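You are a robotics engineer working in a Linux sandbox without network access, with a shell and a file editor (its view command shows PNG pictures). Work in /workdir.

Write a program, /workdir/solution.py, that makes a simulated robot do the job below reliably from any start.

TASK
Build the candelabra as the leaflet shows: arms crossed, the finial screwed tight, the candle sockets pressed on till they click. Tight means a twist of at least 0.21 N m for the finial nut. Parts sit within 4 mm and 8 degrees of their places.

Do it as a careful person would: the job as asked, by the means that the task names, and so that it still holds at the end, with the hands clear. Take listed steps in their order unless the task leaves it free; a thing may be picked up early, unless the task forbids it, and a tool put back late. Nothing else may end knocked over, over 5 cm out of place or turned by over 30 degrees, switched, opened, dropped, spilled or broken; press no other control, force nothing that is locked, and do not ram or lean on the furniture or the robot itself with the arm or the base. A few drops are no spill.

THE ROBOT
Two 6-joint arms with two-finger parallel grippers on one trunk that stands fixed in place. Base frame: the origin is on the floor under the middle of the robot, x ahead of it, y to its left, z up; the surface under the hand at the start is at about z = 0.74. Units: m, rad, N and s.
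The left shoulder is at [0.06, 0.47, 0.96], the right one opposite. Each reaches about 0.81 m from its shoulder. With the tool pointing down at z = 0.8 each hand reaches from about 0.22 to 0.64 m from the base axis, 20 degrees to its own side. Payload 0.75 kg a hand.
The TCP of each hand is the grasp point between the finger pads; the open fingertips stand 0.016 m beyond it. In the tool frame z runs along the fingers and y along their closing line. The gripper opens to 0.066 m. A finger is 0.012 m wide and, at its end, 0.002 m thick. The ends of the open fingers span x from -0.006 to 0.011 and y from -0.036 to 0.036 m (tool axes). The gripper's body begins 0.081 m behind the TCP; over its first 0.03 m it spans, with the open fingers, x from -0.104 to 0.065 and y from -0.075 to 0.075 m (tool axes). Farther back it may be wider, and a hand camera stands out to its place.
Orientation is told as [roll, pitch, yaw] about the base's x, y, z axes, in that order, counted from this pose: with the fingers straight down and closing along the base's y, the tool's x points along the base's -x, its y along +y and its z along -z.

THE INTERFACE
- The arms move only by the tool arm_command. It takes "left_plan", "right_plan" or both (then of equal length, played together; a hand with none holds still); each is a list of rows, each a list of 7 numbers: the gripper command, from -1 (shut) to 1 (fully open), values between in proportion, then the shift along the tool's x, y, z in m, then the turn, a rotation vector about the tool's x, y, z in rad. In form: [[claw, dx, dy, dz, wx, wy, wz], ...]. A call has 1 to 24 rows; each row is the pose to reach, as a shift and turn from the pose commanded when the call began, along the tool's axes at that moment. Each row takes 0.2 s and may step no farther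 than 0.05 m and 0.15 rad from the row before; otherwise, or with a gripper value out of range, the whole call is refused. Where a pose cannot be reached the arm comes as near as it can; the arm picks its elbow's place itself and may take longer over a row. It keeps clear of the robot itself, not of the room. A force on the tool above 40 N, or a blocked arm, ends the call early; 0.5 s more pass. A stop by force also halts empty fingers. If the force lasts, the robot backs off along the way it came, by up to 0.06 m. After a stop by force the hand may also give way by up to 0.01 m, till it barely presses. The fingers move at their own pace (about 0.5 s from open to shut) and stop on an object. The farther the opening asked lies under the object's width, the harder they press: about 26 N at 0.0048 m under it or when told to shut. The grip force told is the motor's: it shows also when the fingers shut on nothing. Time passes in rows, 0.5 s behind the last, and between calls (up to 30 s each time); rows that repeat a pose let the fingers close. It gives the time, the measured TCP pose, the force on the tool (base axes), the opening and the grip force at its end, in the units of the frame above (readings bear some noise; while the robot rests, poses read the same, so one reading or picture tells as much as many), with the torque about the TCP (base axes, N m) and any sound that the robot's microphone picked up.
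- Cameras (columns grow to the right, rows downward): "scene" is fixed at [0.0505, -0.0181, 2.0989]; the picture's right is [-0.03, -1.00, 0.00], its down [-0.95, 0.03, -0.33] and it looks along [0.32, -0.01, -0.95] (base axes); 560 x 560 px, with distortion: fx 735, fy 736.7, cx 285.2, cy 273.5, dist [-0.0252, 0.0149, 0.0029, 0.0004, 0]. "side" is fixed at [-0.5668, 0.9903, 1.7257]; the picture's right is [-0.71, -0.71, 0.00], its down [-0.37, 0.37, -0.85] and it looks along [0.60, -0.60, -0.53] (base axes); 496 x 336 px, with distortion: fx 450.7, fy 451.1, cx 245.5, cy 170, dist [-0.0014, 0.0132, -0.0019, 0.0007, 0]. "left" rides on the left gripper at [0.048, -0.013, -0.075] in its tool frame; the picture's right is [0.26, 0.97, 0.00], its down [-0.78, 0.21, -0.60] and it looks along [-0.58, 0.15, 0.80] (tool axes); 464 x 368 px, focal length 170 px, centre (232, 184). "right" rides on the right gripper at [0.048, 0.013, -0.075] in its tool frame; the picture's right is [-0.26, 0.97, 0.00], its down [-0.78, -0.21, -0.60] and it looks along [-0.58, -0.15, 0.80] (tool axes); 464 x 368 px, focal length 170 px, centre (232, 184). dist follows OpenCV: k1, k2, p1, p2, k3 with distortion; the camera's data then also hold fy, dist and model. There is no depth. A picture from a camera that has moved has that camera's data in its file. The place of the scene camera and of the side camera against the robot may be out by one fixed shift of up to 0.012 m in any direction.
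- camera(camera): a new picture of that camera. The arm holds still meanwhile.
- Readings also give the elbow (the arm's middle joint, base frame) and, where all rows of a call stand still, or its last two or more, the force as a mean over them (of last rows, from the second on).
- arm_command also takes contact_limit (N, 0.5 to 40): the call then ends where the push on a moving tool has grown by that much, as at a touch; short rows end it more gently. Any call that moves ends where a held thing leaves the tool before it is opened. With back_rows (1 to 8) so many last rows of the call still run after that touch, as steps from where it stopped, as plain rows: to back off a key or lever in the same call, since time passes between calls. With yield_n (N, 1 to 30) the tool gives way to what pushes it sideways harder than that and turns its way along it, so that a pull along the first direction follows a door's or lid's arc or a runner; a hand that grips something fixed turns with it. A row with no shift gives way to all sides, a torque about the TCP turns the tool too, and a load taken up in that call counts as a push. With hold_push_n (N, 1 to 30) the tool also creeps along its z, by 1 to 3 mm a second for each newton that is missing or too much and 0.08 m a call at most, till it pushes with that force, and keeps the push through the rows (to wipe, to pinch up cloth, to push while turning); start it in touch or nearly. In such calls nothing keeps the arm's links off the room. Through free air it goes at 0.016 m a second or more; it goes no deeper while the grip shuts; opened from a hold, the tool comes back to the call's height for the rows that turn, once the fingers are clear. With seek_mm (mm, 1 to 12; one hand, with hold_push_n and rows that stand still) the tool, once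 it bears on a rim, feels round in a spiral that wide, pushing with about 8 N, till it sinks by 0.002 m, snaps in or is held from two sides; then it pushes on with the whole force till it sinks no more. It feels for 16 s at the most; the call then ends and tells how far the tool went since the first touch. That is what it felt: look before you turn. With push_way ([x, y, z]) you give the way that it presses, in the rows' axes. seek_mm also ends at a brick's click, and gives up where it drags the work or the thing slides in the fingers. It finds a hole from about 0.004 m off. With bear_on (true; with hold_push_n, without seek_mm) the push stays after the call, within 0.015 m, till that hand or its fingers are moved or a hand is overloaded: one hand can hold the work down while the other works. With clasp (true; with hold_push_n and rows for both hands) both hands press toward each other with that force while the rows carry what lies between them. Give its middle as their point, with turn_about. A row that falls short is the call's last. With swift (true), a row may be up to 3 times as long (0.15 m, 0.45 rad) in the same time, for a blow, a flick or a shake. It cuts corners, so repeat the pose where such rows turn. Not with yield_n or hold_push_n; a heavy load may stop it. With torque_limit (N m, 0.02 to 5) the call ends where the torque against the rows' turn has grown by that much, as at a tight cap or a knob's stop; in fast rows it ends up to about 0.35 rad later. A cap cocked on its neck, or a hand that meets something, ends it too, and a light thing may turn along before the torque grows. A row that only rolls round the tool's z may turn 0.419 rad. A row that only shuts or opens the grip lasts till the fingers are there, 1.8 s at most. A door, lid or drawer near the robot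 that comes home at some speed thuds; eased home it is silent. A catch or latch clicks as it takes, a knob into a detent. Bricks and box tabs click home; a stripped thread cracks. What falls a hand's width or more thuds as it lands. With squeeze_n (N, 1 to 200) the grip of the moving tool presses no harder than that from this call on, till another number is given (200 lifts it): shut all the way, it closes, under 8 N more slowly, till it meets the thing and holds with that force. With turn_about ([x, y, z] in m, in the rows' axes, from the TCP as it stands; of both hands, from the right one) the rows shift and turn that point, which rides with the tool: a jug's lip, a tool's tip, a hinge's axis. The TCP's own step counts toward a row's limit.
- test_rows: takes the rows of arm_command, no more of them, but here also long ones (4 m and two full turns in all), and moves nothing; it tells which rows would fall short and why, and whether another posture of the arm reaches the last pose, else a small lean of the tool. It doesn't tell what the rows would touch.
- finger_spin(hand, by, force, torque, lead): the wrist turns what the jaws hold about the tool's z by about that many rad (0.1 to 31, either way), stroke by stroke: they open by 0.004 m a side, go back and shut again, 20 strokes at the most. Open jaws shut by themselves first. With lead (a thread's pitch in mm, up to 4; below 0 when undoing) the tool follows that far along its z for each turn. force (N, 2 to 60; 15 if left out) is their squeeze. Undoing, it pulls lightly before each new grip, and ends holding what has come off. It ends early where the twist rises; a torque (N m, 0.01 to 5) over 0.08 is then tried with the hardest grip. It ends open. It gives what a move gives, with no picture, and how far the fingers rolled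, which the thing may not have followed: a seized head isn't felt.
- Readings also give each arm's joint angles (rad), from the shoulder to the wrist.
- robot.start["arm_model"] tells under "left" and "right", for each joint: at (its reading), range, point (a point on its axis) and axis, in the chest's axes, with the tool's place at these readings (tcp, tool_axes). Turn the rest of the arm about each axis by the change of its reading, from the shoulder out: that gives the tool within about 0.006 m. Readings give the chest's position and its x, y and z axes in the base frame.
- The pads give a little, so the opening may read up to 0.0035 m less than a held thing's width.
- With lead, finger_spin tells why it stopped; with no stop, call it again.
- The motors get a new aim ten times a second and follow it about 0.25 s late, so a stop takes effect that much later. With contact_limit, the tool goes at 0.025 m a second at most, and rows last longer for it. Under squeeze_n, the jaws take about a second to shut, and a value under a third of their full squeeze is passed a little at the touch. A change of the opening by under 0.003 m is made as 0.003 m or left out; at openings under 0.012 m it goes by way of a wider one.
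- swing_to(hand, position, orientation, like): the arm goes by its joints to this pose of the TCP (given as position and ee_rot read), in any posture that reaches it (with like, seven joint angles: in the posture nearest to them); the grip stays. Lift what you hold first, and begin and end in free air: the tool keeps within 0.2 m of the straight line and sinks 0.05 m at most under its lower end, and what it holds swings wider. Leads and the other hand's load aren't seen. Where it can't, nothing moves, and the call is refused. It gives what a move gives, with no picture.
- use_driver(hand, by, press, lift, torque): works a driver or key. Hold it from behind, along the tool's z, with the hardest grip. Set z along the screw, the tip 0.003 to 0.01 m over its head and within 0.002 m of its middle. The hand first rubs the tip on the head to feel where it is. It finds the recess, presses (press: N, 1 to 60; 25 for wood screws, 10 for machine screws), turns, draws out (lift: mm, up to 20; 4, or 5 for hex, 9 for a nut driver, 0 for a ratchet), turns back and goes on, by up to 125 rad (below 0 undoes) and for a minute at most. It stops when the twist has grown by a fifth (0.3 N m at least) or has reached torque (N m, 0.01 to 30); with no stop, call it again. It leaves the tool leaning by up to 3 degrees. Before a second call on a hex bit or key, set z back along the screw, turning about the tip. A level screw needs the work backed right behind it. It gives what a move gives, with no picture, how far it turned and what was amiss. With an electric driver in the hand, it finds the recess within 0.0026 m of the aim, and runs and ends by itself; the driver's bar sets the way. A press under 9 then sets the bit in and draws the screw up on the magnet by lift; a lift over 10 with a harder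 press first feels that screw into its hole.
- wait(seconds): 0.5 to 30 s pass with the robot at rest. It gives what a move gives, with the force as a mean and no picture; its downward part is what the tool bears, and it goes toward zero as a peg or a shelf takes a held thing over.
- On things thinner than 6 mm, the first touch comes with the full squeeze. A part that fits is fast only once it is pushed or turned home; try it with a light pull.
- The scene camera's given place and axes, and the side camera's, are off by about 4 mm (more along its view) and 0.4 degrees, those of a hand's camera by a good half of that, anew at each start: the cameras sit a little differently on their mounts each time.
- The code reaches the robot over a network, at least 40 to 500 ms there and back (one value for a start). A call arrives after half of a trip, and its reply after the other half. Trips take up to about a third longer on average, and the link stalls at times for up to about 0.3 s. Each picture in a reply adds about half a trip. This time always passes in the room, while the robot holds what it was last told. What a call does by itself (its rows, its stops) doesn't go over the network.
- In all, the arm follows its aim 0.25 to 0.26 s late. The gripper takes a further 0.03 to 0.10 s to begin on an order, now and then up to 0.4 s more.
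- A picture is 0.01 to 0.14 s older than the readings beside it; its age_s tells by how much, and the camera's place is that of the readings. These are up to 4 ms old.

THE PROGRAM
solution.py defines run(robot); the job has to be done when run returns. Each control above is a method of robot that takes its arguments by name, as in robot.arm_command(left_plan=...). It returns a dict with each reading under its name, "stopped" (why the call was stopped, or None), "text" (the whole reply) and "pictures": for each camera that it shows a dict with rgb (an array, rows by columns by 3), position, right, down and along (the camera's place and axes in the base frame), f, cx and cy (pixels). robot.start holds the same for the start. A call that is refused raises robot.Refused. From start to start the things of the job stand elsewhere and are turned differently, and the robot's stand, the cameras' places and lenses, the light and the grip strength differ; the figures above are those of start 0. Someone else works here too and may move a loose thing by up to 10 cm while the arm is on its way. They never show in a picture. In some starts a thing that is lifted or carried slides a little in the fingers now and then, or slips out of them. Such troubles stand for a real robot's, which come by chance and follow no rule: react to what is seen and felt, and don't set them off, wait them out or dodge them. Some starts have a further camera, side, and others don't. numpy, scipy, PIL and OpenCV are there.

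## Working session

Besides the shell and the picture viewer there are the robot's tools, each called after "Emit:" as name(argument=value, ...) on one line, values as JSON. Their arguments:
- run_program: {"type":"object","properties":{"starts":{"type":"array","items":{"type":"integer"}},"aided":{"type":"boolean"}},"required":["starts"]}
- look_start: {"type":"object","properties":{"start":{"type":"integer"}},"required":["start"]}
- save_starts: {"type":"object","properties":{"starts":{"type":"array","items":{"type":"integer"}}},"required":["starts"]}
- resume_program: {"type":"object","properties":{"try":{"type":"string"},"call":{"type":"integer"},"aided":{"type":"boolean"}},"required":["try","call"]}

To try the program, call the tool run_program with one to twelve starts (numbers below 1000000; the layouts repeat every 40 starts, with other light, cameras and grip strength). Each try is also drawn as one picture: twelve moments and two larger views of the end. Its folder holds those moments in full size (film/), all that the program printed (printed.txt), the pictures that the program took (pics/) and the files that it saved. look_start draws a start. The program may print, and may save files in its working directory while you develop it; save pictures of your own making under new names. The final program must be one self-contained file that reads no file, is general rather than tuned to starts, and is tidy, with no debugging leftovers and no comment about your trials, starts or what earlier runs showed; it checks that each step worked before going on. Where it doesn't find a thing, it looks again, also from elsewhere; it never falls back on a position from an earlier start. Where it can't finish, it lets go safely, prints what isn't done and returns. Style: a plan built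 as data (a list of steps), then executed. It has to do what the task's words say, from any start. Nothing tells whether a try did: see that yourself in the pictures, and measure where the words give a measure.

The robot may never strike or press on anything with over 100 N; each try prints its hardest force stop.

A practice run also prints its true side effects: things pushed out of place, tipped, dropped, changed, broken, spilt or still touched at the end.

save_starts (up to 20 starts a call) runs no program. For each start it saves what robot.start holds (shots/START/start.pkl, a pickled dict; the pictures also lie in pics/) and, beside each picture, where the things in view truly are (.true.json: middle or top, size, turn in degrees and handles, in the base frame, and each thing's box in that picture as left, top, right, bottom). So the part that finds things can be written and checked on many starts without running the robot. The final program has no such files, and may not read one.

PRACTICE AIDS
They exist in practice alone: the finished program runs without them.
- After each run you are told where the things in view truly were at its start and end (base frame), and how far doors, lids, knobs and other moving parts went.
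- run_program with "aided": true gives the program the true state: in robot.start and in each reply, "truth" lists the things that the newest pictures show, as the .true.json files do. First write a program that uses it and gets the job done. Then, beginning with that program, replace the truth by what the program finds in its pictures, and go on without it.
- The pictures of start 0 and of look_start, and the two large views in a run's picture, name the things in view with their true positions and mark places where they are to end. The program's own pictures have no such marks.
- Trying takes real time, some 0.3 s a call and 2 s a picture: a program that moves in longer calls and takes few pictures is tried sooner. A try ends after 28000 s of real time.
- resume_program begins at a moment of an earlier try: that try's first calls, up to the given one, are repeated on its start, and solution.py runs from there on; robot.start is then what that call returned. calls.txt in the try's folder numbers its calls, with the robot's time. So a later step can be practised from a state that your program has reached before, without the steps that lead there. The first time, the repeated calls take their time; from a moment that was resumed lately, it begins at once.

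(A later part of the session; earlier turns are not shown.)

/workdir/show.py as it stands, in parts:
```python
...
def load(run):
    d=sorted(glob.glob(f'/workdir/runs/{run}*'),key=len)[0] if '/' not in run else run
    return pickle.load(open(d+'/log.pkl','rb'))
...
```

Emit:
run_program(starts=[155,156,157,158,159,160,161,162,163,164,165,166], aided=true)

```text
start 155: the program ran to its end; ended at 1783 s after 895 calls; force stops 0; side effects: none; picture: runs/070_start155/film.png
truly, at the start (base frame, m): candelabra foot middle [0.305, 0.043, 0.824], turned 89.0 degrees; faceted bead middle [0.215, 0.407, 0.754], turned -176.0 degrees; gem spacer middle [0.258, 0.171, 0.746], turned -135.0 degrees; faceted bead middle [0.385, 0.156, 0.754], turned 172.0 degrees; candelabra arm middle [0.35, 0.265, 0.763], turned 8.0 degrees; faceted bead middle [0.391, 0.433, 0.754], turned 89.0 degrees; candelabra arm middle [0.3, 0.338, 0.763], turned 173.0 degrees; drip ring middle [0.462, 0.135, 0.747], turned -26.0 degrees; taper candle middle [0.462, -0.098, 0.8], turned -93.0 degrees; drip ring middle [0.213, -0.157, 0.747], turned -68.0 degrees; taper candle middle [0.459, -0.15, 0.8], turned -93.0 degrees; drip ring middle [0.305, -0.193, 0.747], turned -106.0 degrees; taper candle middle [0.457, -0.202, 0.8], turned -93.0 degrees; drip ring middle [0.305, -0.302, 0.747], turned 81.0 degrees; taper candle middle [0.454, -0.253, 0.8], turned -93.0 degrees; finial nut middle [0.327, 0.439, 0.755], turned 17.0 degrees
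truly, at the end (base frame, m): candelabra foot middle [0.309, 0.033, 0.824], turned 91.0 degrees; faceted bead middle [0.309, 0.034, 0.871], turned 23.0 degrees; gem spacer middle [0.309, 0.034, 0.808], turned 28.0 degrees; faceted bead middle [0.309, 0.033, 0.829], turned 162.0 degrees; candelabra arm middle [0.309, 0.033, 0.866], turned -2.0 degrees; faceted bead middle [0.309, 0.033, 0.788], turned 18.0 degrees; candelabra arm middle [0.309, 0.033, 0.908], turned -89.0 degrees; drip ring middle [0.308, 0.129, 0.924], turned 35.0 degrees; taper candle middle [0.311, -0.062, 0.991], turned -172.0 degrees; drip ring middle [0.311, -0.061, 0.924], turned 172.0 degrees; taper candle middle [0.214, 0.036, 0.949], turned -62.0 degrees; drip ring middle [0.404, 0.031, 0.882], turned 144.0 degrees; taper candle middle [0.404, 0.03, 0.949], turned -163.0 degrees; drip ring middle [0.214, 0.036, 0.882], turned 91.0 degrees; taper candle middle [0.308, 0.128, 0.991], turned -165.0 degrees; finial nut middle [0.309, 0.033, 0.921], turned -124.0 degrees
[161 342s]   ! arm_command ['heard: thud', 'stopped in row 5 (left hand): the held thing left the tool; the commanded pose is now the measured one']
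[161 342s] Could not thread the pink bead: stopped in row 5 (left hand): the held thing left the tool; the commanded pose is now the measured one.
[507 1045s] The finial is tightened to 0.40 N m.
[895 1782s] The candelabra is built.
[892 1771s] == step 27 take the hands away real 945
end real 948

start 156: the program ran to its end; ended at 1369 s after 916 calls; force stops 0; side effects: none; picture: runs/070_start156/film.png
truly, at the start (base frame, m): candelabra foot middle [0.47, 0.175, 0.824], turned -166.0 degrees; faceted bead middle [0.316, 0.421, 0.754], turned 141.0 degrees; gem spacer middle [0.33, 0.238, 0.746], turned 136.0 degrees; faceted bead middle [0.6, 0.226, 0.754], turned 112.0 degrees; candelabra arm middle [0.413, 0.321, 0.763], turned 5.0 degrees; faceted bead middle [0.544, 0.419, 0.754], turned -5.0 degrees; candelabra arm middle [0.413, 0.501, 0.763], turned -12.0 degrees; drip ring middle [0.55, 0.034, 0.747], turned -126.0 degrees; taper candle middle [0.53, -0.061, 0.8], turned -91.0 degrees; drip ring middle [0.326, 0.117, 0.747], turned 77.0 degrees; taper candle middle [0.529, -0.113, 0.8], turned -91.0 degrees; drip ring middle [0.357, -0.323, 0.747], turned -150.0 degrees; taper candle middle [0.528, -0.165, 0.8], turned -91.0 degrees; drip ring middle [0.422, -0.06, 0.747], turned -153.0 degrees; taper candle middle [0.527, -0.217, 0.8], turned -91.0 degrees; finial nut middle [0.638, 0.41, 0.755], turned 163.0 degrees
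truly, at the end (base frame, m): candelabra foot middle [0.326, 0.029, 0.824], turned -168.0 degrees; faceted bead middle [0.326, 0.029, 0.871], turned -100.0 degrees; faceted bead middle [0.325, 0.03, 0.829], turned 71.0 degrees; candelabra arm middle [0.326, 0.029, 0.866], turned 10.0 degrees; faceted bead middle [0.326, 0.029, 0.788], turned 54.0 degrees; candelabra arm middle [0.326, 0.029, 0.908], turned -80.0 degrees; drip ring middle [0.341, -0.064, 0.924], turned -106.0 degrees; taper candle middle [0.341, -0.064, 0.991], turned -81.0 degrees; drip ring middle [0.31, 0.122, 0.924], turned -44.0 degrees; taper candle middle [0.232, 0.012, 0.949], turned -81.0 degrees; drip ring middle [0.233, 0.012, 0.882], turned 20.0 degrees; taper candle middle [0.419, 0.045, 0.949], turned -141.0 degrees; drip ring middle [0.42, 0.046, 0.882], turned -161.0 degrees; taper candle middle [0.309, 0.123, 0.991], turned -131.0 degrees; finial nut middle [0.326, 0.029, 0.921], turned 14.0 degrees; taper socket middle [0.31, 0.123, 0.939], turned 117.0 degrees
[498 768s] The finial is tightened to 0.42 N m.
[916 1369s] The candelabra is built.
[913 1360s] == step 27 take the hands away real 830
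end real 832

start 157: the program ran to its end; ended at 1514 s after 871 calls; force stops 0; side effects: none; picture: runs/070_start157/film.png
truly, at the start (base frame, m): candelabra foot middle [0.415, 0.101, 0.824], turned -90.0 degrees; faceted bead middle [0.363, 0.493, 0.754], turned 71.0 degrees; gem spacer middle [0.381, 0.429, 0.746], turned 44.0 degrees; faceted bead middle [0.274, 0.484, 0.754], turned -40.0 degrees; candelabra arm middle [0.573, 0.238, 0.763], turned -107.0 degrees; faceted bead middle [0.44, 0.223, 0.754], turned 36.0 degrees; candelabra arm middle [0.398, 0.37, 0.763], turned 0.0 degrees; drip ring middle [0.285, 0.258, 0.747], turned 7.0 degrees; taper candle middle [0.486, -0.051, 0.8], turned -95.0 degrees; drip ring middle [0.431, -0.298, 0.747], turned 135.0 degrees; taper candle middle [0.481, -0.103, 0.8], turned -95.0 degrees; drip ring middle [0.368, -0.142, 0.747], turned 1.0 degrees; taper candle middle [0.476, -0.155, 0.8], turned -95.0 degrees; drip ring middle [0.278, -0.05, 0.747], turned 152.0 degrees; taper candle middle [0.472, -0.207, 0.8], turned -95.0 degrees; finial nut middle [0.438, 0.551, 0.755], turned 149.0 degrees
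truly, at the end (base frame, m): candelabra foot middle [0.323, 0.021, 0.824], turned -94.0 degrees; faceted bead middle [0.323, 0.021, 0.871], turned 130.0 degrees; gem spacer middle [0.323, 0.021, 0.808], turned -149.0 degrees; faceted bead middle [0.322, 0.022, 0.829], turned 19.0 degrees; candelabra arm middle [0.323, 0.021, 0.908], turned 173.0 degrees; faceted bead middle [0.322, 0.021, 0.788], turned 56.0 degrees; candelabra arm middle [0.323, 0.021, 0.866], turned 83.0 degrees; drip ring middle [0.334, 0.116, 0.882], turned 127.0 degrees; taper candle middle [0.311, -0.073, 0.949], turned -115.0 degrees; drip ring middle [0.311, -0.073, 0.882], turned 35.0 degrees; taper candle middle [0.228, 0.032, 0.991], turned -75.0 degrees; drip ring middle [0.229, 0.032, 0.924], turned -77.0 degrees; taper candle middle [0.417, 0.01, 0.991], turned -175.0 degrees; drip ring middle [0.417, 0.01, 0.924], turned 143.0 degrees; taper candle middle [0.334, 0.115, 0.949], turned -166.0 degrees; finial nut middle [0.323, 0.021, 0.921], turned 38.0 degrees
[114 220s]   ! arm_command ["left hand out of reach, approached as far as the arm can: row 16 (row 16: the arm would meet the robot's body; short by 0
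[114 220s] Could not bring the foot within reach of both hands: the left arm fell short of its goal.
[474 814s] The finial is tightened to 0.38 N m.
[871 1514s] The candelabra is built.
[868 1505s] == step 27 take the hands away real 857
end real 860

start 158: the program ran to its end; ended at 1364 s after 836 calls; force stops 0; side effects: none; picture: runs/070_start158/film.png
truly, at the start (base frame, m): candelabra foot middle [0.421, 0.047, 0.824], turned -84.0 degrees; faceted bead middle [0.483, 0.191, 0.754], turned -55.0 degrees; gem spacer middle [0.574, 0.112, 0.746], turned -102.0 degrees; faceted bead middle [0.515, 0.308, 0.754], turned 78.0 degrees; candelabra arm middle [0.333, 0.19, 0.763], turned 178.0 degrees; faceted bead middle [0.282, 0.307, 0.754], turned 85.0 degrees; candelabra arm middle [0.529, 0.484, 0.763], turned -93.0 degrees; drip ring middle [0.286, -0.055, 0.747], turned -148.0 degrees; taper candle middle [0.509, -0.123, 0.8], turned -91.0 degrees; drip ring middle [0.402, -0.37, 0.747], turned -160.0 degrees; taper candle middle [0.509, -0.175, 0.8], turned -91.0 degrees; drip ring middle [0.264, -0.278, 0.747], turned -145.0 degrees; taper candle middle [0.508, -0.227, 0.8], turned -91.0 degrees; drip ring middle [0.408, -0.086, 0.747], turned -41.0 degrees; taper candle middle [0.507, -0.279, 0.8], turned -91.0 degrees; finial nut middle [0.348, 0.262, 0.755], turned 157.0 degrees
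truly, at the end (base frame, m): candelabra foot middle [0.308, 0.045, 0.824], turned -133.0 degrees; faceted bead middle [0.308, 0.045, 0.788], turned 41.0 degrees; gem spacer middle [0.308, 0.044, 0.808], turned -124.0 degrees; faceted bead middle [0.309, 0.045, 0.829], turned 179.0 degrees; candelabra arm middle [0.308, 0.045, 0.866], turned -136.0 degrees; faceted bead middle [0.308, 0.045, 0.871], turned -15.0 degrees; candelabra arm middle [0.308, 0.045, 0.908], turned 137.0 degrees; drip ring middle [0.377, 0.112, 0.882], turned 63.0 degrees; taper candle middle [0.24, -0.022, 0.949], turned -61.0 degrees; drip ring middle [0.24, 0.111, 0.924], turned 149.0 degrees; taper candle middle [0.377, -0.021, 0.991], turned -82.0 degrees; drip ring middle [0.377, -0.021, 0.924], turned 120.0 degrees; taper candle middle [0.239, 0.11, 0.991], turned -151.0 degrees; drip ring middle [0.24, -0.022, 0.882], turned -152.0 degrees; taper candle middle [0.376, 0.111, 0.949], turned -161.0 degrees; finial nut middle [0.308, 0.045, 0.921], turned 50.0 degrees
[71 172s] Could not bring the foot within reach of both hands: the fingers did not close on the ring.
[437 746s] The finial is tightened to 0.38 N m.
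[836 1364s] The candelabra is built.
[833 1355s] == step 27 take the hands away real 876
end real 878

start 159: the program ran to its end; ended at 1533 s after 1010 calls; force stops 0; side effects: none; picture: runs/070_start159/film.png
truly, at the start (base frame, m): candelabra foot middle [0.538, 0.206, 0.824], turned -99.0 degrees; faceted bead middle [0.42, 0.222, 0.754], turned -102.0 degrees; gem spacer middle [0.61, 0.41, 0.746], turned -52.0 degrees; faceted bead middle [0.328, 0.23, 0.754], turned 25.0 degrees; candelabra arm middle [0.402, 0.004, 0.763], turned -80.0 degrees; faceted bead middle [0.25, 0.514, 0.754], turned 149.0 degrees; candelabra arm middle [0.37, 0.413, 0.763], turned -57.0 degrees; drip ring middle [0.277, -0.012, 0.747], turned -55.0 degrees; taper candle middle [0.497, 0.012, 0.8], turned -91.0 degrees; drip ring middle [0.312, 0.077, 0.747], turned 161.0 degrees; taper candle middle [0.496, -0.04, 0.8], turned -91.0 degrees; drip ring middle [0.277, 0.161, 0.747], turned -9.0 degrees; taper candle middle [0.495, -0.092, 0.8], turned -91.0 degrees; drip ring middle [0.381, -0.315, 0.747], turned 121.0 degrees; taper candle middle [0.495, -0.144, 0.8], turned -91.0 degrees; finial nut middle [0.325, 0.559, 0.755], turned 46.0 degrees
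truly, at the end (base frame, m): candelabra foot middle [0.294, 0.026, 0.824], turned -61.0 degrees; faceted bead middle [0.295, 0.027, 0.788], turned -150.0 degrees; gem spacer middle [0.294, 0.027, 0.808], turned -112.0 degrees; faceted bead middle [0.294, 0.027, 0.829], turned -175.0 degrees; candelabra arm middle [0.294, 0.026, 0.866], turned 31.0 degrees; faceted bead middle [0.293, 0.027, 0.871], turned -151.0 degrees; candelabra arm middle [0.294, 0.026, 0.908], turned 120.0 degrees; drip ring middle [0.212, -0.023, 0.882], turned -164.0 degrees; taper candle middle [0.375, 0.075, 0.949], turned -91.0 degrees; drip ring middle [0.375, 0.076, 0.882], turned -59.0 degrees; taper candle middle [0.212, -0.023, 0.949], turned -61.0 degrees; drip ring middle [0.246, 0.108, 0.924], turned -68.0 degrees; taper candle middle [0.341, -0.056, 0.991], turned -80.0 degrees; drip ring middle [0.341, -0.056, 0.924], turned -59.0 degrees; taper candle middle [0.246, 0.108, 0.991], turned -130.0 degrees; finial nut middle [0.294, 0.026, 0.921], turned 45.0 degrees
[164 252s]   ! arm_command ["left hand out of reach, approached as far as the arm can: row 23 (row 23: the arm would meet the robot's body; short by 0
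[164 252s] Could not bring the foot within reach of both hands: the left arm fell short of its goal.
[194 305s] Could not bring the foot within reach of both hands: the foot did not come to its station.
[575 870s] The finial is tightened to 0.39 N m.
[1010 1533s] The candelabra is built.
[1007 1524s] == step 27 take the hands away real 862
end real 865

start 160: the program ran to its end; ended at 2283 s after 1341 calls; force stops 0; side effects: none; picture: runs/070_start160/film.png
truly, at the start (base frame, m): candelabra foot middle [0.476, -0.028, 0.824], turned 102.0 degrees; faceted bead middle [0.638, 0.089, 0.754], turned 77.0 degrees; gem spacer middle [0.512, 0.29, 0.746], turned 156.0 degrees; faceted bead middle [0.577, 0.242, 0.754], turned 170.0 degrees; candelabra arm middle [0.465, 0.136, 0.763], turned 2.0 degrees; faceted bead middle [0.325, 0.05, 0.754], turned 138.0 degrees; candelabra arm middle [0.401, 0.219, 0.763], turned 10.0 degrees; drip ring middle [0.337, -0.157, 0.747], turned -95.0 degrees; taper candle middle [0.538, -0.201, 0.8], turned -102.0 degrees; drip ring middle [0.609, -0.083, 0.747], turned -5.0 degrees; taper candle middle [0.527, -0.252, 0.8], turned -102.0 degrees; drip ring middle [0.317, -0.032, 0.747], turned 162.0 degrees; taper candle middle [0.516, -0.303, 0.8], turned -102.0 degrees; drip ring middle [0.61, 0.0, 0.747], turned 157.0 degrees; taper candle middle [0.505, -0.353, 0.8], turned -102.0 degrees; finial nut middle [0.331, 0.359, 0.755], turned -145.0 degrees
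truly, at the end (base frame, m): candelabra foot middle [0.32, 0.022, 0.824], turned 134.0 degrees; faceted bead middle [0.319, 0.022, 0.871], turned 145.0 degrees; gem spacer middle [0.32, 0.023, 0.808], turned -166.0 degrees; faceted bead middle [0.32, 0.022, 0.829], turned 119.0 degrees; candelabra arm middle [0.32, 0.022, 0.908], turned -139.0 degrees; faceted bead middle [0.32, 0.022, 0.788], turned 129.0 degrees; candelabra arm middle [0.32, 0.022, 0.866], turned -45.0 degrees; drip ring middle [0.392, 0.085, 0.924], turned 144.0 degrees; taper candle middle [0.248, -0.04, 0.991], turned -103.0 degrees; drip ring middle [0.387, -0.045, 0.882], turned 44.0 degrees; taper candle middle [0.387, -0.045, 0.949], turned -103.0 degrees; drip ring middle [0.253, 0.09, 0.882], turned -178.0 degrees; taper candle middle [0.253, 0.089, 0.949], turned -151.0 degrees; drip ring middle [0.249, -0.04, 0.924], turned -42.0 degrees; taper candle middle [0.392, 0.085, 0.991], turned -173.0 degrees; finial nut middle [0.32, 0.022, 0.921], turned 36.0 degrees
[466 802s] The finial is tightened to 0.40 N m.
[570 966s] Could not put on drip ring 4: the pin is not to be seen.
[787 1342s] Could not put on drip ring 4: the ring does not go on.
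[820 1393s] Could not put on drip ring 4: the pin is not to be seen.
[871 1476s] Could not put on drip ring 4: the pin is not to be seen.
[1341 2283s] The candelabra is built.
[1338 2271s] == step 27 take the hands away real 1203
end real 1205

start 161: the program ran to its end; ended at 1627 s after 953 calls; force stops 0; side effects: none; picture: runs/070_start161/film.png
truly, at the start (base frame, m): candelabra foot middle [0.41, 0.08, 0.824], turned 0.0 degrees; faceted bead middle [0.484, 0.395, 0.754], turned -125.0 degrees; gem spacer middle [0.469, 0.318, 0.746], turned -137.0 degrees; faceted bead middle [0.338, 0.32, 0.754], turned 118.0 degrees; candelabra arm middle [0.45, 0.218, 0.763], turned 12.0 degrees; faceted bead middle [0.603, 0.321, 0.754], turned -28.0 degrees; candelabra arm middle [0.626, 0.172, 0.763], turned -74.0 degrees; drip ring middle [0.375, -0.216, 0.747], turned -56.0 degrees; taper candle middle [0.509, -0.074, 0.8], turned -82.0 degrees; drip ring middle [0.552, 0.014, 0.747], turned -15.0 degrees; taper candle middle [0.516, -0.126, 0.8], turned -82.0 degrees; drip ring middle [0.603, -0.325, 0.747], turned 118.0 degrees; taper candle middle [0.523, -0.178, 0.8], turned -82.0 degrees; drip ring middle [0.424, -0.069, 0.747], turned 70.0 degrees; taper candle middle [0.53, -0.229, 0.8], turned -82.0 degrees; finial nut middle [0.622, 0.461, 0.755], turned 16.0 degrees
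truly, at the end (base frame, m): candelabra foot middle [0.323, 0.025, 0.824], turned -39.0 degrees; faceted bead middle [0.323, 0.025, 0.788], turned -53.0 degrees; gem spacer middle [0.323, 0.024, 0.808], turned -96.0 degrees; faceted bead middle [0.323, 0.024, 0.829], turned -151.0 degrees; candelabra arm middle [0.323, 0.025, 0.866], turned 52.0 degrees; faceted bead middle [0.323, 0.025, 0.871], turned -68.0 degrees; candelabra arm middle [0.323, 0.025, 0.908], turned -39.0 degrees; drip ring middle [0.264, -0.05, 0.882], turned -36.0 degrees; taper candle middle [0.264, -0.05, 0.949], turned -32.0 degrees; drip ring middle [0.382, 0.1, 0.882], turned -153.0 degrees; taper candle middle [0.397, -0.036, 0.991], turned -83.0 degrees; drip ring middle [0.25, 0.085, 0.924], turned -162.0 degrees; taper candle middle [0.25, 0.084, 0.991], turned -73.0 degrees; drip ring middle [0.397, -0.035, 0.924], turned -109.0 degrees; taper candle middle [0.382, 0.1, 0.949], turned -133.0 degrees; finial nut middle [0.323, 0.025, 0.921], turned -156.0 degrees
[514 892s] The finial is tightened to 0.43 N m.
[520 900s] Could not put on drip ring 1: the ring is not where it was.
[953 1627s] The candelabra is built.
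[950 1618s] == step 27 take the hands away real 884
end real 886

start 162: the program ran to its end; ended at 1283 s after 808 calls; force stops 0; side effects: none; picture: runs/070_start162/film.png
truly, at the start (base frame, m): candelabra foot middle [0.467, 0.036, 0.824], turned 14.0 degrees; faceted bead middle [0.255, 0.111, 0.754], turned -116.0 degrees; gem spacer middle [0.263, 0.404, 0.746], turned 35.0 degrees; faceted bead middle [0.282, 0.322, 0.754], turned -112.0 degrees; candelabra arm middle [0.443, 0.189, 0.763], turned -175.0 degrees; faceted bead middle [0.556, 0.431, 0.754], turned 73.0 degrees; candelabra arm middle [0.456, 0.291, 0.763], turned -24.0 degrees; drip ring middle [0.294, -0.373, 0.747], turned 151.0 degrees; taper candle middle [0.493, -0.103, 0.8], turned -106.0 degrees; drip ring middle [0.359, -0.199, 0.747], turned 53.0 degrees; taper candle middle [0.479, -0.153, 0.8], turned -106.0 degrees; drip ring middle [0.64, -0.22, 0.747], turned 6.0 degrees; taper candle middle [0.464, -0.203, 0.8], turned -106.0 degrees; drip ring middle [0.594, -0.359, 0.747], turned -87.0 degrees; taper candle middle [0.45, -0.253, 0.8], turned -106.0 degrees; finial nut middle [0.367, 0.462, 0.755], turned -134.0 degrees
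truly, at the end (base frame, m): candelabra foot middle [0.317, 0.028, 0.824], turned 53.0 degrees; faceted bead middle [0.316, 0.028, 0.871], turned 3.0 degrees; gem spacer middle [0.317, 0.028, 0.808], turned 104.0 degrees; faceted bead middle [0.317, 0.028, 0.829], turned 8.0 degrees; candelabra arm middle [0.317, 0.028, 0.908], turned 54.0 degrees; faceted bead middle [0.318, 0.028, 0.788], turned -157.0 degrees; candelabra arm middle [0.317, 0.028, 0.866], turned -36.0 degrees; drip ring middle [0.394, -0.028, 0.882], turned 101.0 degrees; taper candle middle [0.261, -0.049, 0.991], turned -87.0 degrees; drip ring middle [0.374, 0.104, 0.924], turned -158.0 degrees; taper candle middle [0.394, -0.029, 0.949], turned -86.0 degrees; drip ring middle [0.26, -0.049, 0.924], turned 55.0 degrees; taper candle middle [0.241, 0.083, 0.949], turned -146.0 degrees; drip ring middle [0.241, 0.084, 0.882], turned -76.0 degrees; taper candle middle [0.374, 0.104, 0.991], turned -176.0 degrees; finial nut middle [0.317, 0.028, 0.921], turned 32.0 degrees
[425 692s] The finial is tightened to 0.41 N m.
[808 1283s] The candelabra is built.
[805 1274s] == step 27 take the hands away real 715
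end real 717

start 163: the program ran to its end; ended at 1485 s after 843 calls; force stops 0; side effects: none; picture: runs/070_start163/film.png
truly, at the start (base frame, m): candelabra foot middle [0.515, 0.042, 0.824], turned 144.0 degrees; faceted bead middle [0.465, 0.384, 0.754], turned 98.0 degrees; gem spacer middle [0.556, 0.401, 0.746], turned -137.0 degrees; faceted bead middle [0.532, 0.31, 0.754], turned -93.0 degrees; candelabra arm middle [0.469, 0.211, 0.763], turned 12.0 degrees; faceted bead middle [0.258, 0.226, 0.754], turned -35.0 degrees; candelabra arm middle [0.328, 0.331, 0.763], turned -179.0 degrees; drip ring middle [0.287, -0.178, 0.747], turned -129.0 degrees; taper candle middle [0.493, -0.114, 0.8], turned -112.0 degrees; drip ring middle [0.318, -0.337, 0.747], turned -103.0 degrees; taper candle middle [0.474, -0.162, 0.8], turned -112.0 degrees; drip ring middle [0.597, -0.132, 0.747], turned -48.0 degrees; taper candle middle [0.454, -0.211, 0.8], turned -112.0 degrees; drip ring middle [0.286, 0.076, 0.747], turned 155.0 degrees; taper candle middle [0.435, -0.259, 0.8], turned -112.0 degrees; finial nut middle [0.368, 0.127, 0.755], turned -34.0 degrees
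truly, at the end (base frame, m): candelabra foot middle [0.303, 0.039, 0.824], turned 158.0 degrees; faceted bead middle [0.304, 0.039, 0.788], turned -41.0 degrees; gem spacer middle [0.304, 0.039, 0.808], turned -97.0 degrees; faceted bead middle [0.304, 0.04, 0.829], turned -23.0 degrees; candelabra arm middle [0.303, 0.04, 0.866], turned 68.0 degrees; faceted bead middle [0.303, 0.039, 0.871], turned -126.0 degrees; candelabra arm middle [0.303, 0.039, 0.908], turned -22.0 degrees; drip ring middle [0.391, 0.004, 0.924], turned 61.0 degrees; taper candle middle [0.267, -0.048, 0.949], turned -112.0 degrees; drip ring middle [0.216, 0.076, 0.924], turned -143.0 degrees; taper candle middle [0.216, 0.075, 0.991], turned -142.0 degrees; drip ring middle [0.267, -0.048, 0.882], turned -32.0 degrees; taper candle middle [0.391, 0.003, 0.991], turned -161.0 degrees; drip ring middle [0.339, 0.128, 0.882], turned -55.0 degrees; taper candle middle [0.34, 0.128, 0.949], turned -170.0 degrees; finial nut middle [0.303, 0.039, 0.921], turned -136.0 degrees
[99 198s] Could not bring the foot within reach of both hands: the socket has swung in the fingers.
[105 214s]   ! arm_command ['heard: thud', 'stopped in row 12 (left hand): the held thing left the tool; the commanded pose is now the measured one']
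[105 214s] Could not bring the foot within reach of both hands: stopped in row 12 (left hand): the held thing left the tool; the commanded pose is now
[472 844s] The finial is tightened to 0.39 N m.
[843 1484s] The candelabra is built.
[840 1474s] == step 27 take the hands away real 855
end real 858

start 164: the program ran to its end; ended at 1300 s after 846 calls; force stops 0; side effects: none; picture: runs/070_start164/film.png
truly, at the start (base frame, m): candelabra foot middle [0.283, -0.046, 0.824], turned 148.0 degrees; faceted bead middle [0.479, 0.354, 0.754], turned -112.0 degrees; gem spacer middle [0.414, 0.12, 0.746], turned 135.0 degrees; faceted bead middle [0.298, 0.282, 0.754], turned 45.0 degrees; candelabra arm middle [0.294, 0.212, 0.763], turned 173.0 degrees; faceted bead middle [0.403, 0.362, 0.754], turned 107.0 degrees; candelabra arm middle [0.466, 0.279, 0.763], turned -176.0 degrees; drip ring middle [0.352, -0.22, 0.747], turned 56.0 degrees; taper candle middle [0.448, -0.089, 0.8], turned -94.0 degrees; drip ring middle [0.243, 0.102, 0.747], turned -95.0 degrees; taper candle middle [0.445, -0.14, 0.8], turned -94.0 degrees; drip ring middle [0.536, -0.111, 0.747], turned 87.0 degrees; taper candle middle [0.441, -0.192, 0.8], turned -94.0 degrees; drip ring middle [0.241, -0.406, 0.747], turned -111.0 degrees; taper candle middle [0.437, -0.244, 0.8], turned -94.0 degrees; finial nut middle [0.565, 0.427, 0.755], turned 50.0 degrees
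truly, at the end (base frame, m): candelabra foot middle [0.299, 0.009, 0.824], turned 119.0 degrees; faceted bead middle [0.299, 0.01, 0.871], turned 36.0 degrees; gem spacer middle [0.299, 0.01, 0.808], turned -158.0 degrees; faceted bead middle [0.298, 0.009, 0.829], turned 135.0 degrees; candelabra arm middle [0.299, 0.009, 0.908], turned 119.0 degrees; faceted bead middle [0.299, 0.009, 0.788], turned -8.0 degrees; candelabra arm middle [0.299, 0.009, 0.866], turned -149.0 degrees; drip ring middle [0.253, 0.092, 0.924], turned -164.0 degrees; taper candle middle [0.218, -0.04, 0.949], turned 46.0 degrees; drip ring middle [0.38, 0.059, 0.882], turned 115.0 degrees; taper candle middle [0.345, -0.074, 0.991], turned 176.0 degrees; drip ring middle [0.344, -0.074, 0.924], turned -103.0 degrees; taper candle middle [0.253, 0.092, 0.991], turned -154.0 degrees; drip ring middle [0.217, -0.041, 0.882], turned 58.0 degrees; taper candle middle [0.38, 0.058, 0.949], turned -164.0 degrees; finial nut middle [0.299, 0.009, 0.921], turned -171.0 degrees
[294 450s] Could not start the finial on its thread: the finial is not where it was.
[475 732s] The finial is tightened to 0.38 N m.
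[846 1300s] The candelabra is built.
[843 1290s] == step 27 take the hands away real 805
end real 808

start 165: the program ran to its end; ended at 1255 s after 831 calls; force stops 0; side effects: none; picture: runs/070_start165/film.png
truly, at the start (base frame, m): candelabra foot middle [0.445, 0.118, 0.824], turned 93.0 degrees; faceted bead middle [0.502, 0.438, 0.754], turned 172.0 degrees; gem spacer middle [0.323, 0.169, 0.746], turned 111.0 degrees; faceted bead middle [0.425, 0.469, 0.754], turned -32.0 degrees; candelabra arm middle [0.437, 0.247, 0.763], turned 0.0 degrees; faceted bead middle [0.414, 0.393, 0.754], turned 161.0 degrees; candelabra arm middle [0.553, 0.31, 0.763], turned 6.0 degrees; drip ring middle [0.317, -0.024, 0.747], turned 39.0 degrees; taper candle middle [0.56, -0.052, 0.8], turned -89.0 degrees; drip ring middle [0.663, -0.244, 0.747], turned 68.0 degrees; taper candle middle [0.562, -0.104, 0.8], turned -89.0 degrees; drip ring middle [0.622, 0.178, 0.747], turned -23.0 degrees; taper candle middle [0.563, -0.156, 0.8], turned -89.0 degrees; drip ring middle [0.637, 0.074, 0.747], turned 17.0 degrees; taper candle middle [0.564, -0.208, 0.8], turned -89.0 degrees; finial nut middle [0.335, 0.361, 0.755], turned -109.0 degrees
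truly, at the end (base frame, m): candelabra foot middle [0.318, 0.053, 0.824], turned 70.0 degrees; faceted bead middle [0.319, 0.053, 0.788], turned -116.0 degrees; gem spacer middle [0.319, 0.053, 0.808], turned 152.0 degrees; faceted bead middle [0.318, 0.054, 0.829], turned 26.0 degrees; candelabra arm middle [0.318, 0.053, 0.908], turned 69.0 degrees; faceted bead middle [0.318, 0.054, 0.871], turned -90.0 degrees; candelabra arm middle [0.319, 0.053, 0.866], turned 159.0 degrees; drip ring middle [0.408, 0.02, 0.882], turned 168.0 degrees; taper candle middle [0.284, -0.035, 0.991], turned -59.0 degrees; drip ring middle [0.23, 0.087, 0.882], turned 78.0 degrees; taper candle middle [0.229, 0.087, 0.949], turned -69.0 degrees; drip ring middle [0.352, 0.142, 0.924], turned -44.0 degrees; taper candle middle [0.407, 0.02, 0.949], turned -79.0 degrees; drip ring middle [0.284, -0.035, 0.924], turned -32.0 degrees; taper candle middle [0.352, 0.142, 0.991], turned -108.0 degrees; finial nut middle [0.318, 0.053, 0.921], turned 36.0 degrees
[431 652s] The finial is tightened to 0.38 N m.
[831 1255s] The candelabra is built.
[828 1246s] == step 27 take the hands away real 748
end real 750

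start 166: the program ran to its end; ended at 1314 s after 831 calls; force stops 0; side effects: none; picture: runs/070_start166/film.png
truly, at the start (base frame, m): candelabra foot middle [0.491, -0.027, 0.824], turned 175.0 degrees; faceted bead middle [0.575, 0.324, 0.754], turned 111.0 degrees; gem spacer middle [0.381, 0.356, 0.746], turned -124.0 degrees; faceted bead middle [0.252, 0.059, 0.754], turned -23.0 degrees; candelabra arm middle [0.426, 0.084, 0.763], turned 2.0 degrees; faceted bead middle [0.261, 0.288, 0.754], turned 49.0 degrees; candelabra arm middle [0.557, 0.21, 0.763], turned 167.0 degrees; drip ring middle [0.255, -0.081, 0.747], turned -72.0 degrees; taper candle middle [0.49, -0.176, 0.8], turned -99.0 degrees; drip ring middle [0.327, -0.469, 0.747], turned -84.0 degrees; taper candle middle [0.482, -0.228, 0.8], turned -99.0 degrees; drip ring middle [0.317, -0.263, 0.747], turned -83.0 degrees; taper candle middle [0.474, -0.279, 0.8], turned -99.0 degrees; drip ring middle [0.581, -0.254, 0.747], turned 91.0 degrees; taper candle middle [0.465, -0.33, 0.8], turned -99.0 degrees; finial nut middle [0.375, 0.221, 0.755], turned -147.0 degrees
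truly, at the end (base frame, m): candelabra foot middle [0.287, -0.019, 0.824], turned -132.0 degrees; faceted bead middle [0.287, -0.019, 0.788], turned 50.0 degrees; gem spacer middle [0.287, -0.019, 0.808], turned 53.0 degrees; faceted bead middle [0.286, -0.018, 0.829], turned -114.0 degrees; candelabra arm middle [0.287, -0.019, 0.866], turned -42.0 degrees; faceted bead middle [0.287, -0.018, 0.871], turned 169.0 degrees; candelabra arm middle [0.287, -0.019, 0.908], turned -130.0 degrees; drip ring middle [0.216, 0.045, 0.882], turned 78.0 degrees; taper candle middle [0.349, 0.053, 0.991], turned 30.0 degrees; drip ring middle [0.358, -0.083, 0.882], turned 56.0 degrees; taper candle middle [0.216, 0.044, 0.949], turned 61.0 degrees; drip ring middle [0.349, 0.054, 0.924], turned 158.0 degrees; taper candle middle [0.226, -0.091, 0.991], turned -159.0 degrees; drip ring middle [0.226, -0.091, 0.924], turned 121.0 degrees; taper candle middle [0.358, -0.082, 0.949], turned -169.0 degrees; finial nut middle [0.287, -0.019, 0.921], turned -137.0 degrees
[460 731s] The finial is tightened to 0.40 N m.
[831 1314s] The candelabra is built.
[828 1304s] == step 27 take the hands away real 772
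end real 775
```

```bash
cd /workdir; awk -F'[][ ]' '$2>=555 && $2<=600' runs/070_start160/printed_full.txt | cut -c1-170; echo ...; awk -F'[][ ]' '$2>=780 && $2<=935' runs/070_start160/printed_full.txt | grep -v 'sink from' | cut -c1-150 | head -60
```

```text
[556 946s]    fit 163 confirm ring sup 0.98 d [2.9 2.4 0. ] [0. 0. 0.]
[568 960s]    fit 164 gauge ring sup 0.97 d [0.6 0.6 1.3] [-0.5  0.5  0. ]
[568 960s]   held [10.6  0.1 19.6] w 0.0494 gf 33.2
[570 966s]    fit 165 gauge ring sup 1.00 d [ 0.  -0.1 -0.1] [-0.  -0.1  0. ]
[570 966s]    fit 169 locate pin sup 0.31 d [-2.6  1.4  0. ] [0. 0. 0.]
[570 966s] Could not put on drip ring 4: the pin is not to be seen.
[577 980s]    fit 170 gauge ring sup 0.95 d [ 0.2 -0.2  0.4] [0.3 0.7 0. ]
[585 990s]    fit 171 confirm ring sup 0.83 d [-1.1  0.1  0. ] [0. 0. 0.]
[589 1001s]    fit 172 find_foot foot sup 0.69 d [-9.8 -2.3  0. ] [0.  0.  3.2]
[589 1001s]   scan [('foot', 321, 19, 0.55), ('rack', 521, -283, 0.7), ('sock', 336, -343, 0.78), ('sock', 406, -365, 0.78), ('sock', 311, -400, 0.77), ('sock', 304, -238
[589 1001s] == step 14 put on drip ring 4 real 578
[589 1001s]   pick ring [ 0.3478 -0.1683] right cost 0.00 lean 0.00 -> [ 0.2474 -0.0425  0.9223]
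[592 1010s]    fit 183 confirm ring sup 0.99 d [ 1.6 -1.3  0. ] [0. 0. 0.]
...
[787 1342s] Could not put on drip ring 4: the ring does not go on.
[793 1350s]    fit 200 gauge ring sup 0.94 d [0.2 0.2 1. ] [ 3.  -2.5  0. ]
[803 1361s]    fit 201 confirm ring sup 1.00 d [ 0.1 -0.4  0. ] [0. 0. 0.]
[807 1370s]    fit 202 find_foot foot sup 0.69 d [-0.9  0.8  0. ] [0.  0.  0.5]
[807 1370s]   scan [('foot', 322, 19, 0.55), ('rack', 521, -283, 0.7), ('sock', 336, -343, 0.78), ('sock', 406, -365, 0.78), ('sock', 311, -400, 0.77)
[807 1370s] == step 14 put on drip ring 4 real 776
[807 1370s]   pick ring [ 0.4197 -0.1857] right cost 0.03 lean 0.00 -> [ 0.2455 -0.0386  0.9215]
[810 1379s]    fit 213 confirm ring sup 0.97 d [ 0.2 -0.3  0. ] [0. 0. 0.]
[818 1389s]    fit 214 gauge ring sup 0.98 d [ 0.1 -0.2 -0.4] [-0.5  0.2  0. ]
[818 1389s]   held [ 0.1  0.2 17.6] w 0.0508 gf 32.8
[820 1393s]    fit 215 gauge ring sup 0.98 d [-0.2  0.   0.2] [ 0.2  0.3 -0. ]
[820 1393s]    fit 219 locate pin sup 0.36 d [1.1 2.1 0. ] [0. 0. 0.]
[820 1393s] Could not put on drip ring 4: the pin is not to be seen.
[826 1402s]    fit 220 gauge ring sup 0.97 d [ 0.  -0.   0.1] [-0.2 -0.  -0. ]
[834 1412s]    fit 221 confirm ring sup 1.00 d [ 0.1 -0.7  0. ] [0. 0. 0.]
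[838 1421s]    fit 222 find_foot foot sup 0.68 d [-0.6  1.5  0. ] [ 0.   0.  -0.5]
[838 1421s]   scan [('foot', 322, 19, 0.55), ('rack', 521, -283, 0.7), ('sock', 336, -343, 0.78), ('sock', 406, -365, 0.78), ('sock', 311, -400, 0.77)
[838 1421s] == step 14 put on drip ring 4 real 798
[838 1421s]   pick ring [ 0.3753 -0.2754] right cost 0.05 lean 0.00 -> [ 0.2467 -0.0364  0.9212]
[840 1427s]    fit 233 confirm ring sup 1.00 d [0.2 0.  0. ] [0. 0. 0.]
[851 1440s]    fit 234 gauge ring sup 0.99 d [ 0.4 -0.5 -0.7] [0. 0. 0.]
[851 1440s]   held [-1.5  0.3 20.2] w 0.0508 gf 32.6
[854 1449s]    fit 235 gauge ring sup 1.00 d [ 0.1 -0.1  0.1] [-0.1 -0.1 -0. ]
[854 1449s]    fit 239 locate pin sup 0.51 d [-1.2  0.3  0. ] [0. 0. 0.]
[871 1476s]    fit 240 gauge ring sup 0.78 d [ 0.9 -0.6 -1.7] [-1.7 -2.  -0. ]
[871 1476s]    fit 244 locate pin sup 0.41 d [ 0.6 -0.2  0. ] [0. 0. 0.]
[871 1476s] Could not put on drip ring 4: the pin is not to be seen.
[877 1485s]    fit 245 gauge ring sup 0.85 d [ 2.6  1.3 -2.2] [-1.2  2.1 -0. ]
[885 1494s]    fit 246 confirm ring sup 1.00 d [-1.7 -1.4  0. ] [0. 0. 0.]
[889 1502s]    fit 247 find_foot foot sup 0.69 d [-0.7  0.7  0. ] [ 0.   0.  -0.6]
[889 1502s]   scan [('foot', 322, 19, 0.55), ('rack', 521, -283, 0.7), ('sock', 336, -343, 0.78), ('sock', 406, -365, 0.78), ('sock', 311, -400, 0.77)
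[889 1502s] == step 14 put on drip ring 4 real 835
[889 1502s]   pick ring [ 0.3731 -0.2007] right cost 0.07 lean 0.15 -> [ 0.2462 -0.0364  0.9208]
[892 1511s]    fit 258 confirm ring sup 0.98 d [-0.1 -0.4  0. ] [0. 0. 0.]
[900 1521s]    fit 259 gauge ring sup 0.99 d [ 0.2 -0.2 -0.2] [-0.3  0.1 -0. ]
[900 1521s]   held [ 1.2  0.2 18.5] w 0.0508 gf 33.1
[902 1524s]    fit 260 gauge ring sup 0.97 d [-0.1 -0.   0.1] [-0. -0. -0.]
[902 1524s]    fit 264 locate pin sup 0.50 d [2.  0.4 0. ] [0. 0. 0.]
[922 1558s]    fit 265 gauge ring sup 0.96 d [0.  0.1 0.3] [-1.2 -1.   0. ]
[922 1558s]    fit 269 locate pin sup 0.46 d [-0.3  1.1  0. ] [0. 0. 0.]
```

```bash
cd /workdir; awk -F'[][ ]' '$2>=95 && $2<=116' runs/070_start157/printed_full.txt | cut -c1-330; echo; awk -F'[][ ]' '$2>=150 && $2<=196' runs/070_start159/printed_full.txt | cut -c1-330; cat show.py | head -30
```

```text
[114 220s]   ! arm_command ["left hand out of reach, approached as far as the arm can: row 16 (row 16: the arm would meet the robot's body; short by 0.003 m and 0.017 rad)"]
[114 220s] Could not bring the foot within reach of both hands: the left arm fell short of its goal.

[152 224s]    fit 15 confirm arm sup 0.79 d [-1.2  0.5  0. ] [0.  0.  0.2]
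[164 252s]   ! arm_command ["left hand out of reach, approached as far as the arm can: row 23 (row 23: the arm would meet the robot's body; short by 0.006 m and 0.017 rad)"]
[164 252s] Could not bring the foot within reach of both hands: the left arm fell short of its goal.
[172 265s]    fit 19 find_foot foot sup 0.08 d [-2.8  0.8  0. ] [0. 0. 0.]
[172 265s]    fit 20 find_foot foot sup 0.79 d [0.1 0.4 0. ] [0. 0. 0.]
[172 265s]    fit 32 gone socket sup 0.61 d [-0.4  0.7  0. ] [0. 0. 0.]
[172 265s]   scan [('foot', 431, 163, 0.69), ('rack', 493, -64, 0.93), ('arm', 365, 415, 0.93), ('purp', 245, 515, 0.91), ('pink', 325, 232, 0.93), ('fini', 332, 580, 0.75, 'lying'), ('spac', 605, 413, 0.94), ('ring', 380, -312, 0.79), ('sock', 319, -135, 0.78), ('sock', 608, 0, 0.76), ('ring', 274, 162, 0.69), ('sock', 332, -18
[172 265s] == step 1 bring the foot within reach of both hands real 203
[194 305s] Could not bring the foot within reach of both hands: the foot did not come to its station.
# show.py RUN calls a b | fits i j k ... | views i j k
exec(open('/workdir/off.py').read())
def load(run):
    d=sorted(glob.glob(f'/workdir/runs/{run}*'),key=len)[0] if '/' not in run else run
    return pickle.load(open(d+'/log.pkl','rb'))
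ARMS={n:Arm(Fake(0),n) for n in('left','right')}
def mkview(D,i):
    v=D['views'][i]
    if v['h']=='scene':
        return None
    w=View(dict(f=v['f'],cx=232.,cy=184.,position=v['c'],right=v['R'][:,0],down=v['R'][:,1],along=v['R'][:,2],rgb=v['rgb']))
    a=ARMS[v['h']];a.error=v['error'];p,R=a.pose(v['q']);w.p,w.tR=p,R;w.eye=a;w.q=v['q']
    w.hide_fingers([p+finger_points(v['width'],side,(0.016,-0.06))@R.T for side in(-1,1)]);return w
def fitpic(D,i,size=110,scale=3,which='after',dots=True):
    f=D['fits'][i];v=mkview(D,f['view']);parts=[Part(*p) for p in f[which]];others=[Part(*p) for p in f['others']]
    pts=edges(parts,v,others)[0];u=v.project(pts) if len(pts) else v.project(parts[0].p)[None]
    im=cv2.resize(np.uint8(255*np.clip(D['views'][f['view']]['rgb'][...,::-1]/255,0,1)**.7),None,fx=scale,fy=scale,interpolation=cv2.INTER_CUBIC)
    if dots:
      for a in u: cv2.circle(im,tuple(np.int32(((a+.5)*scale-.5)*8)),5,(0,0,255),-1,cv2.LINE_AA,3)
    c=(u.min(0)+u.max(0))/2;lo=np.clip(c-size/2,0,[464-size,368-size]).astype(int)*scale
    return im[lo[1]:lo[1]+size*scale,lo[0]:lo[0]+size*scale]
if __name__=='__main__':
    D=load(sys.argv[1]);a=sys.argv[3:]
    if sys.argv[2]=='calls':
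        err={v['h']:v['error'] for v in D['views']}
        for c in D['calls']:
            if int(a[0])<=c['n']<=int(a[1]):
                A=ARMS[c['h']];A.error=err.get(c['h'],A.error);p,R=A.pose(c['q'])
                print(c['n'],c['h'][0],c['by'][:6],p,'hd %.1f'%np.degrees(bearing(R[:,1])-np.pi/2),'lag',((c['q']-c['aim'])*1e3).round().astype(int),'F',c['F'],'M',c['M'],'w',c['w'],c['gf'])
    if sys.argv[2].startswith('fits'):
```

```bash
cd /workdir; python show.py 070_start160 fits200 166 168 169 218 219 239 244 264; awk -F'[][ ]' '$2>=465 && $2<=556' runs/070_start160/printed_full.txt | cut -c1-140 | grep -v 'gauge\|held'; python - <<'E'
import pickle,numpy as np
np.set_printoptions(precision=4,suppress=True,linewidth=200)
D=pickle.load(open('/workdir/runs/070_start160/log.pkl','rb'))
for i in (166,167,168,169,216,217,218,219):
    f=D['fits'][i];print(i,f['by'],f['before'][0][0],round(f['support'],2),f['before'][0][1],f['after'][0][1],[round(float(np.degrees(np.arctan2(p[2][1,0],p[2][0,0]))),1) for p in f['after'] if p[0]=='arm'])
print([(t['name'] if 'name' in t else t) for t in D['views'][f['view']]['truth']][:1])
E
```

```text
[466 802s] The finial is tightened to 0.40 N m.
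[470 806s]    fit 124 check arm sup 0.86 d [0. 0. 0.] [ 0.  0. -0.]
[470 806s]    fit 125 check arm sup 0.70 d [0. 0. 0.] [0. 0. 0.]
[470 806s]    fit 126 check finial sup 0.94 d [-0.1 -0.2 -0.1] [0. 0. 0.]
[470 806s] == step 11 put on drip ring 1 real 492
[470 806s]   pick ring [ 0.3366 -0.1606] right cost 0.55 lean 0.60 -> [0.3926 0.0811 0.9191]
[476 825s]    fit 127 confirm ring sup 0.83 d [-0.1  0.7  0. ] [0. 0. 0.]
[488 842s]    fit 133 locate pin sup 0.65 d [-0.1  0.1  0. ] [0. 0. 0.]
[496 859s]    sink from [0.3963 0.0822 0.9327] to [0.3958 0.0814 0.921 ] want 0.9246 F [-0.4, -0.8, 0.3]
[500 862s]    fit 137 locate pin sup 0.92 d [-0. -0.  0.] [0. 0. 0.]
[500 862s]    fit 138 check ring sup 0.97 d [-0.1 -0.2  0.3] [0. 0. 0.]
[500 862s] == step 12 put on drip ring 2 real 515
[500 862s]   pick ring [ 0.4345 -0.1708] right cost 0.20 lean 0.30 -> [0.2579 0.0858 0.8801]
[503 870s]    fit 139 confirm ring sup 1.00 d [ 0.3 -0.5  0. ] [0. 0. 0.]
[517 890s]    fit 145 locate pin sup 0.83 d [ 0.7 -0.5  0. ] [0. 0. 0.]
[523 902s]    sink from [0.2577 0.0863 0.8934] to [0.2574 0.085  0.8815] want 0.8849 F [-1.2, -3.7, -0.6]
[527 906s]    fit 149 locate pin sup 0.77 d [ 0.5 -0.1  0. ] [0. 0. 0.]
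[527 906s]    fit 150 check ring sup 0.98 d [-0.8 -0.5  1.7] [0. 0. 0.]
[527 906s] == step 13 put on drip ring 3 real 535
[527 906s]   pick ring [ 0.6095 -0.0884] right cost 0.91 lean 0.45 -> [ 0.3891 -0.0506  0.8796]
[529 911s]    fit 151 confirm ring sup 0.98 d [2.5 0.6 0. ] [0. 0. 0.]
[546 931s]    fit 157 locate pin sup 0.79 d [-0.2 -0.4  0. ] [0. 0. 0.]
[550 939s]    sink from [ 0.3908 -0.0478  0.897 ] to [ 0.3902 -0.0489  0.8825] want 0.8847 F [-0.8, -0.8, -0.1]
[554 943s]    fit 161 locate pin sup 0.93 d [0. 0. 0.] [0. 0. 0.]
[554 943s]    fit 162 check ring sup 0.98 d [-0.  -0.1  0.2] [0. 0. 0.]
[554 943s] == step 14 put on drip ring 4 real 551
[554 943s]   pick ring [ 0.6112 -0.0057] right cost 2.16 lean 0.78 -> [ 0.2517 -0.0447  0.9217]
[556 946s]    fit 163 confirm ring sup 0.98 d [2.9 2.4 0. ] [0. 0. 0.]
166 locate foot 0.46 [0.3225 0.0186 0.7417] [0.3305 0.0199 0.7417] [-47.8, -141.5]
167 locate foot 0.5 [0.3305 0.0199 0.7417] [0.3317 0.0208 0.7417] [-48.2, -141.9]
168 locate foot 0.5 [0.3317 0.0208 0.7417] [0.3313 0.0212 0.7423] [-48.2, -141.9]
169 locate pin 0.31 [ 0.2565 -0.0374  0.9183] [ 0.2539 -0.036   0.9183] []
216 locate foot 0.69 [0.3216 0.0189 0.7415] [0.3217 0.0176 0.7415] [-45.9, -139.6]
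217 locate foot 0.72 [0.3217 0.0176 0.7415] [0.3222 0.0174 0.7415] [-44.8, -138.5]
218 locate foot 0.7 [0.3222 0.0174 0.7415] [0.3223 0.0174 0.7412] [-44.8, -138.5]
219 locate pin 0.36 [ 0.2467 -0.0407  0.9172] [ 0.2478 -0.0386  0.9172] []
['candelabra foot']
```

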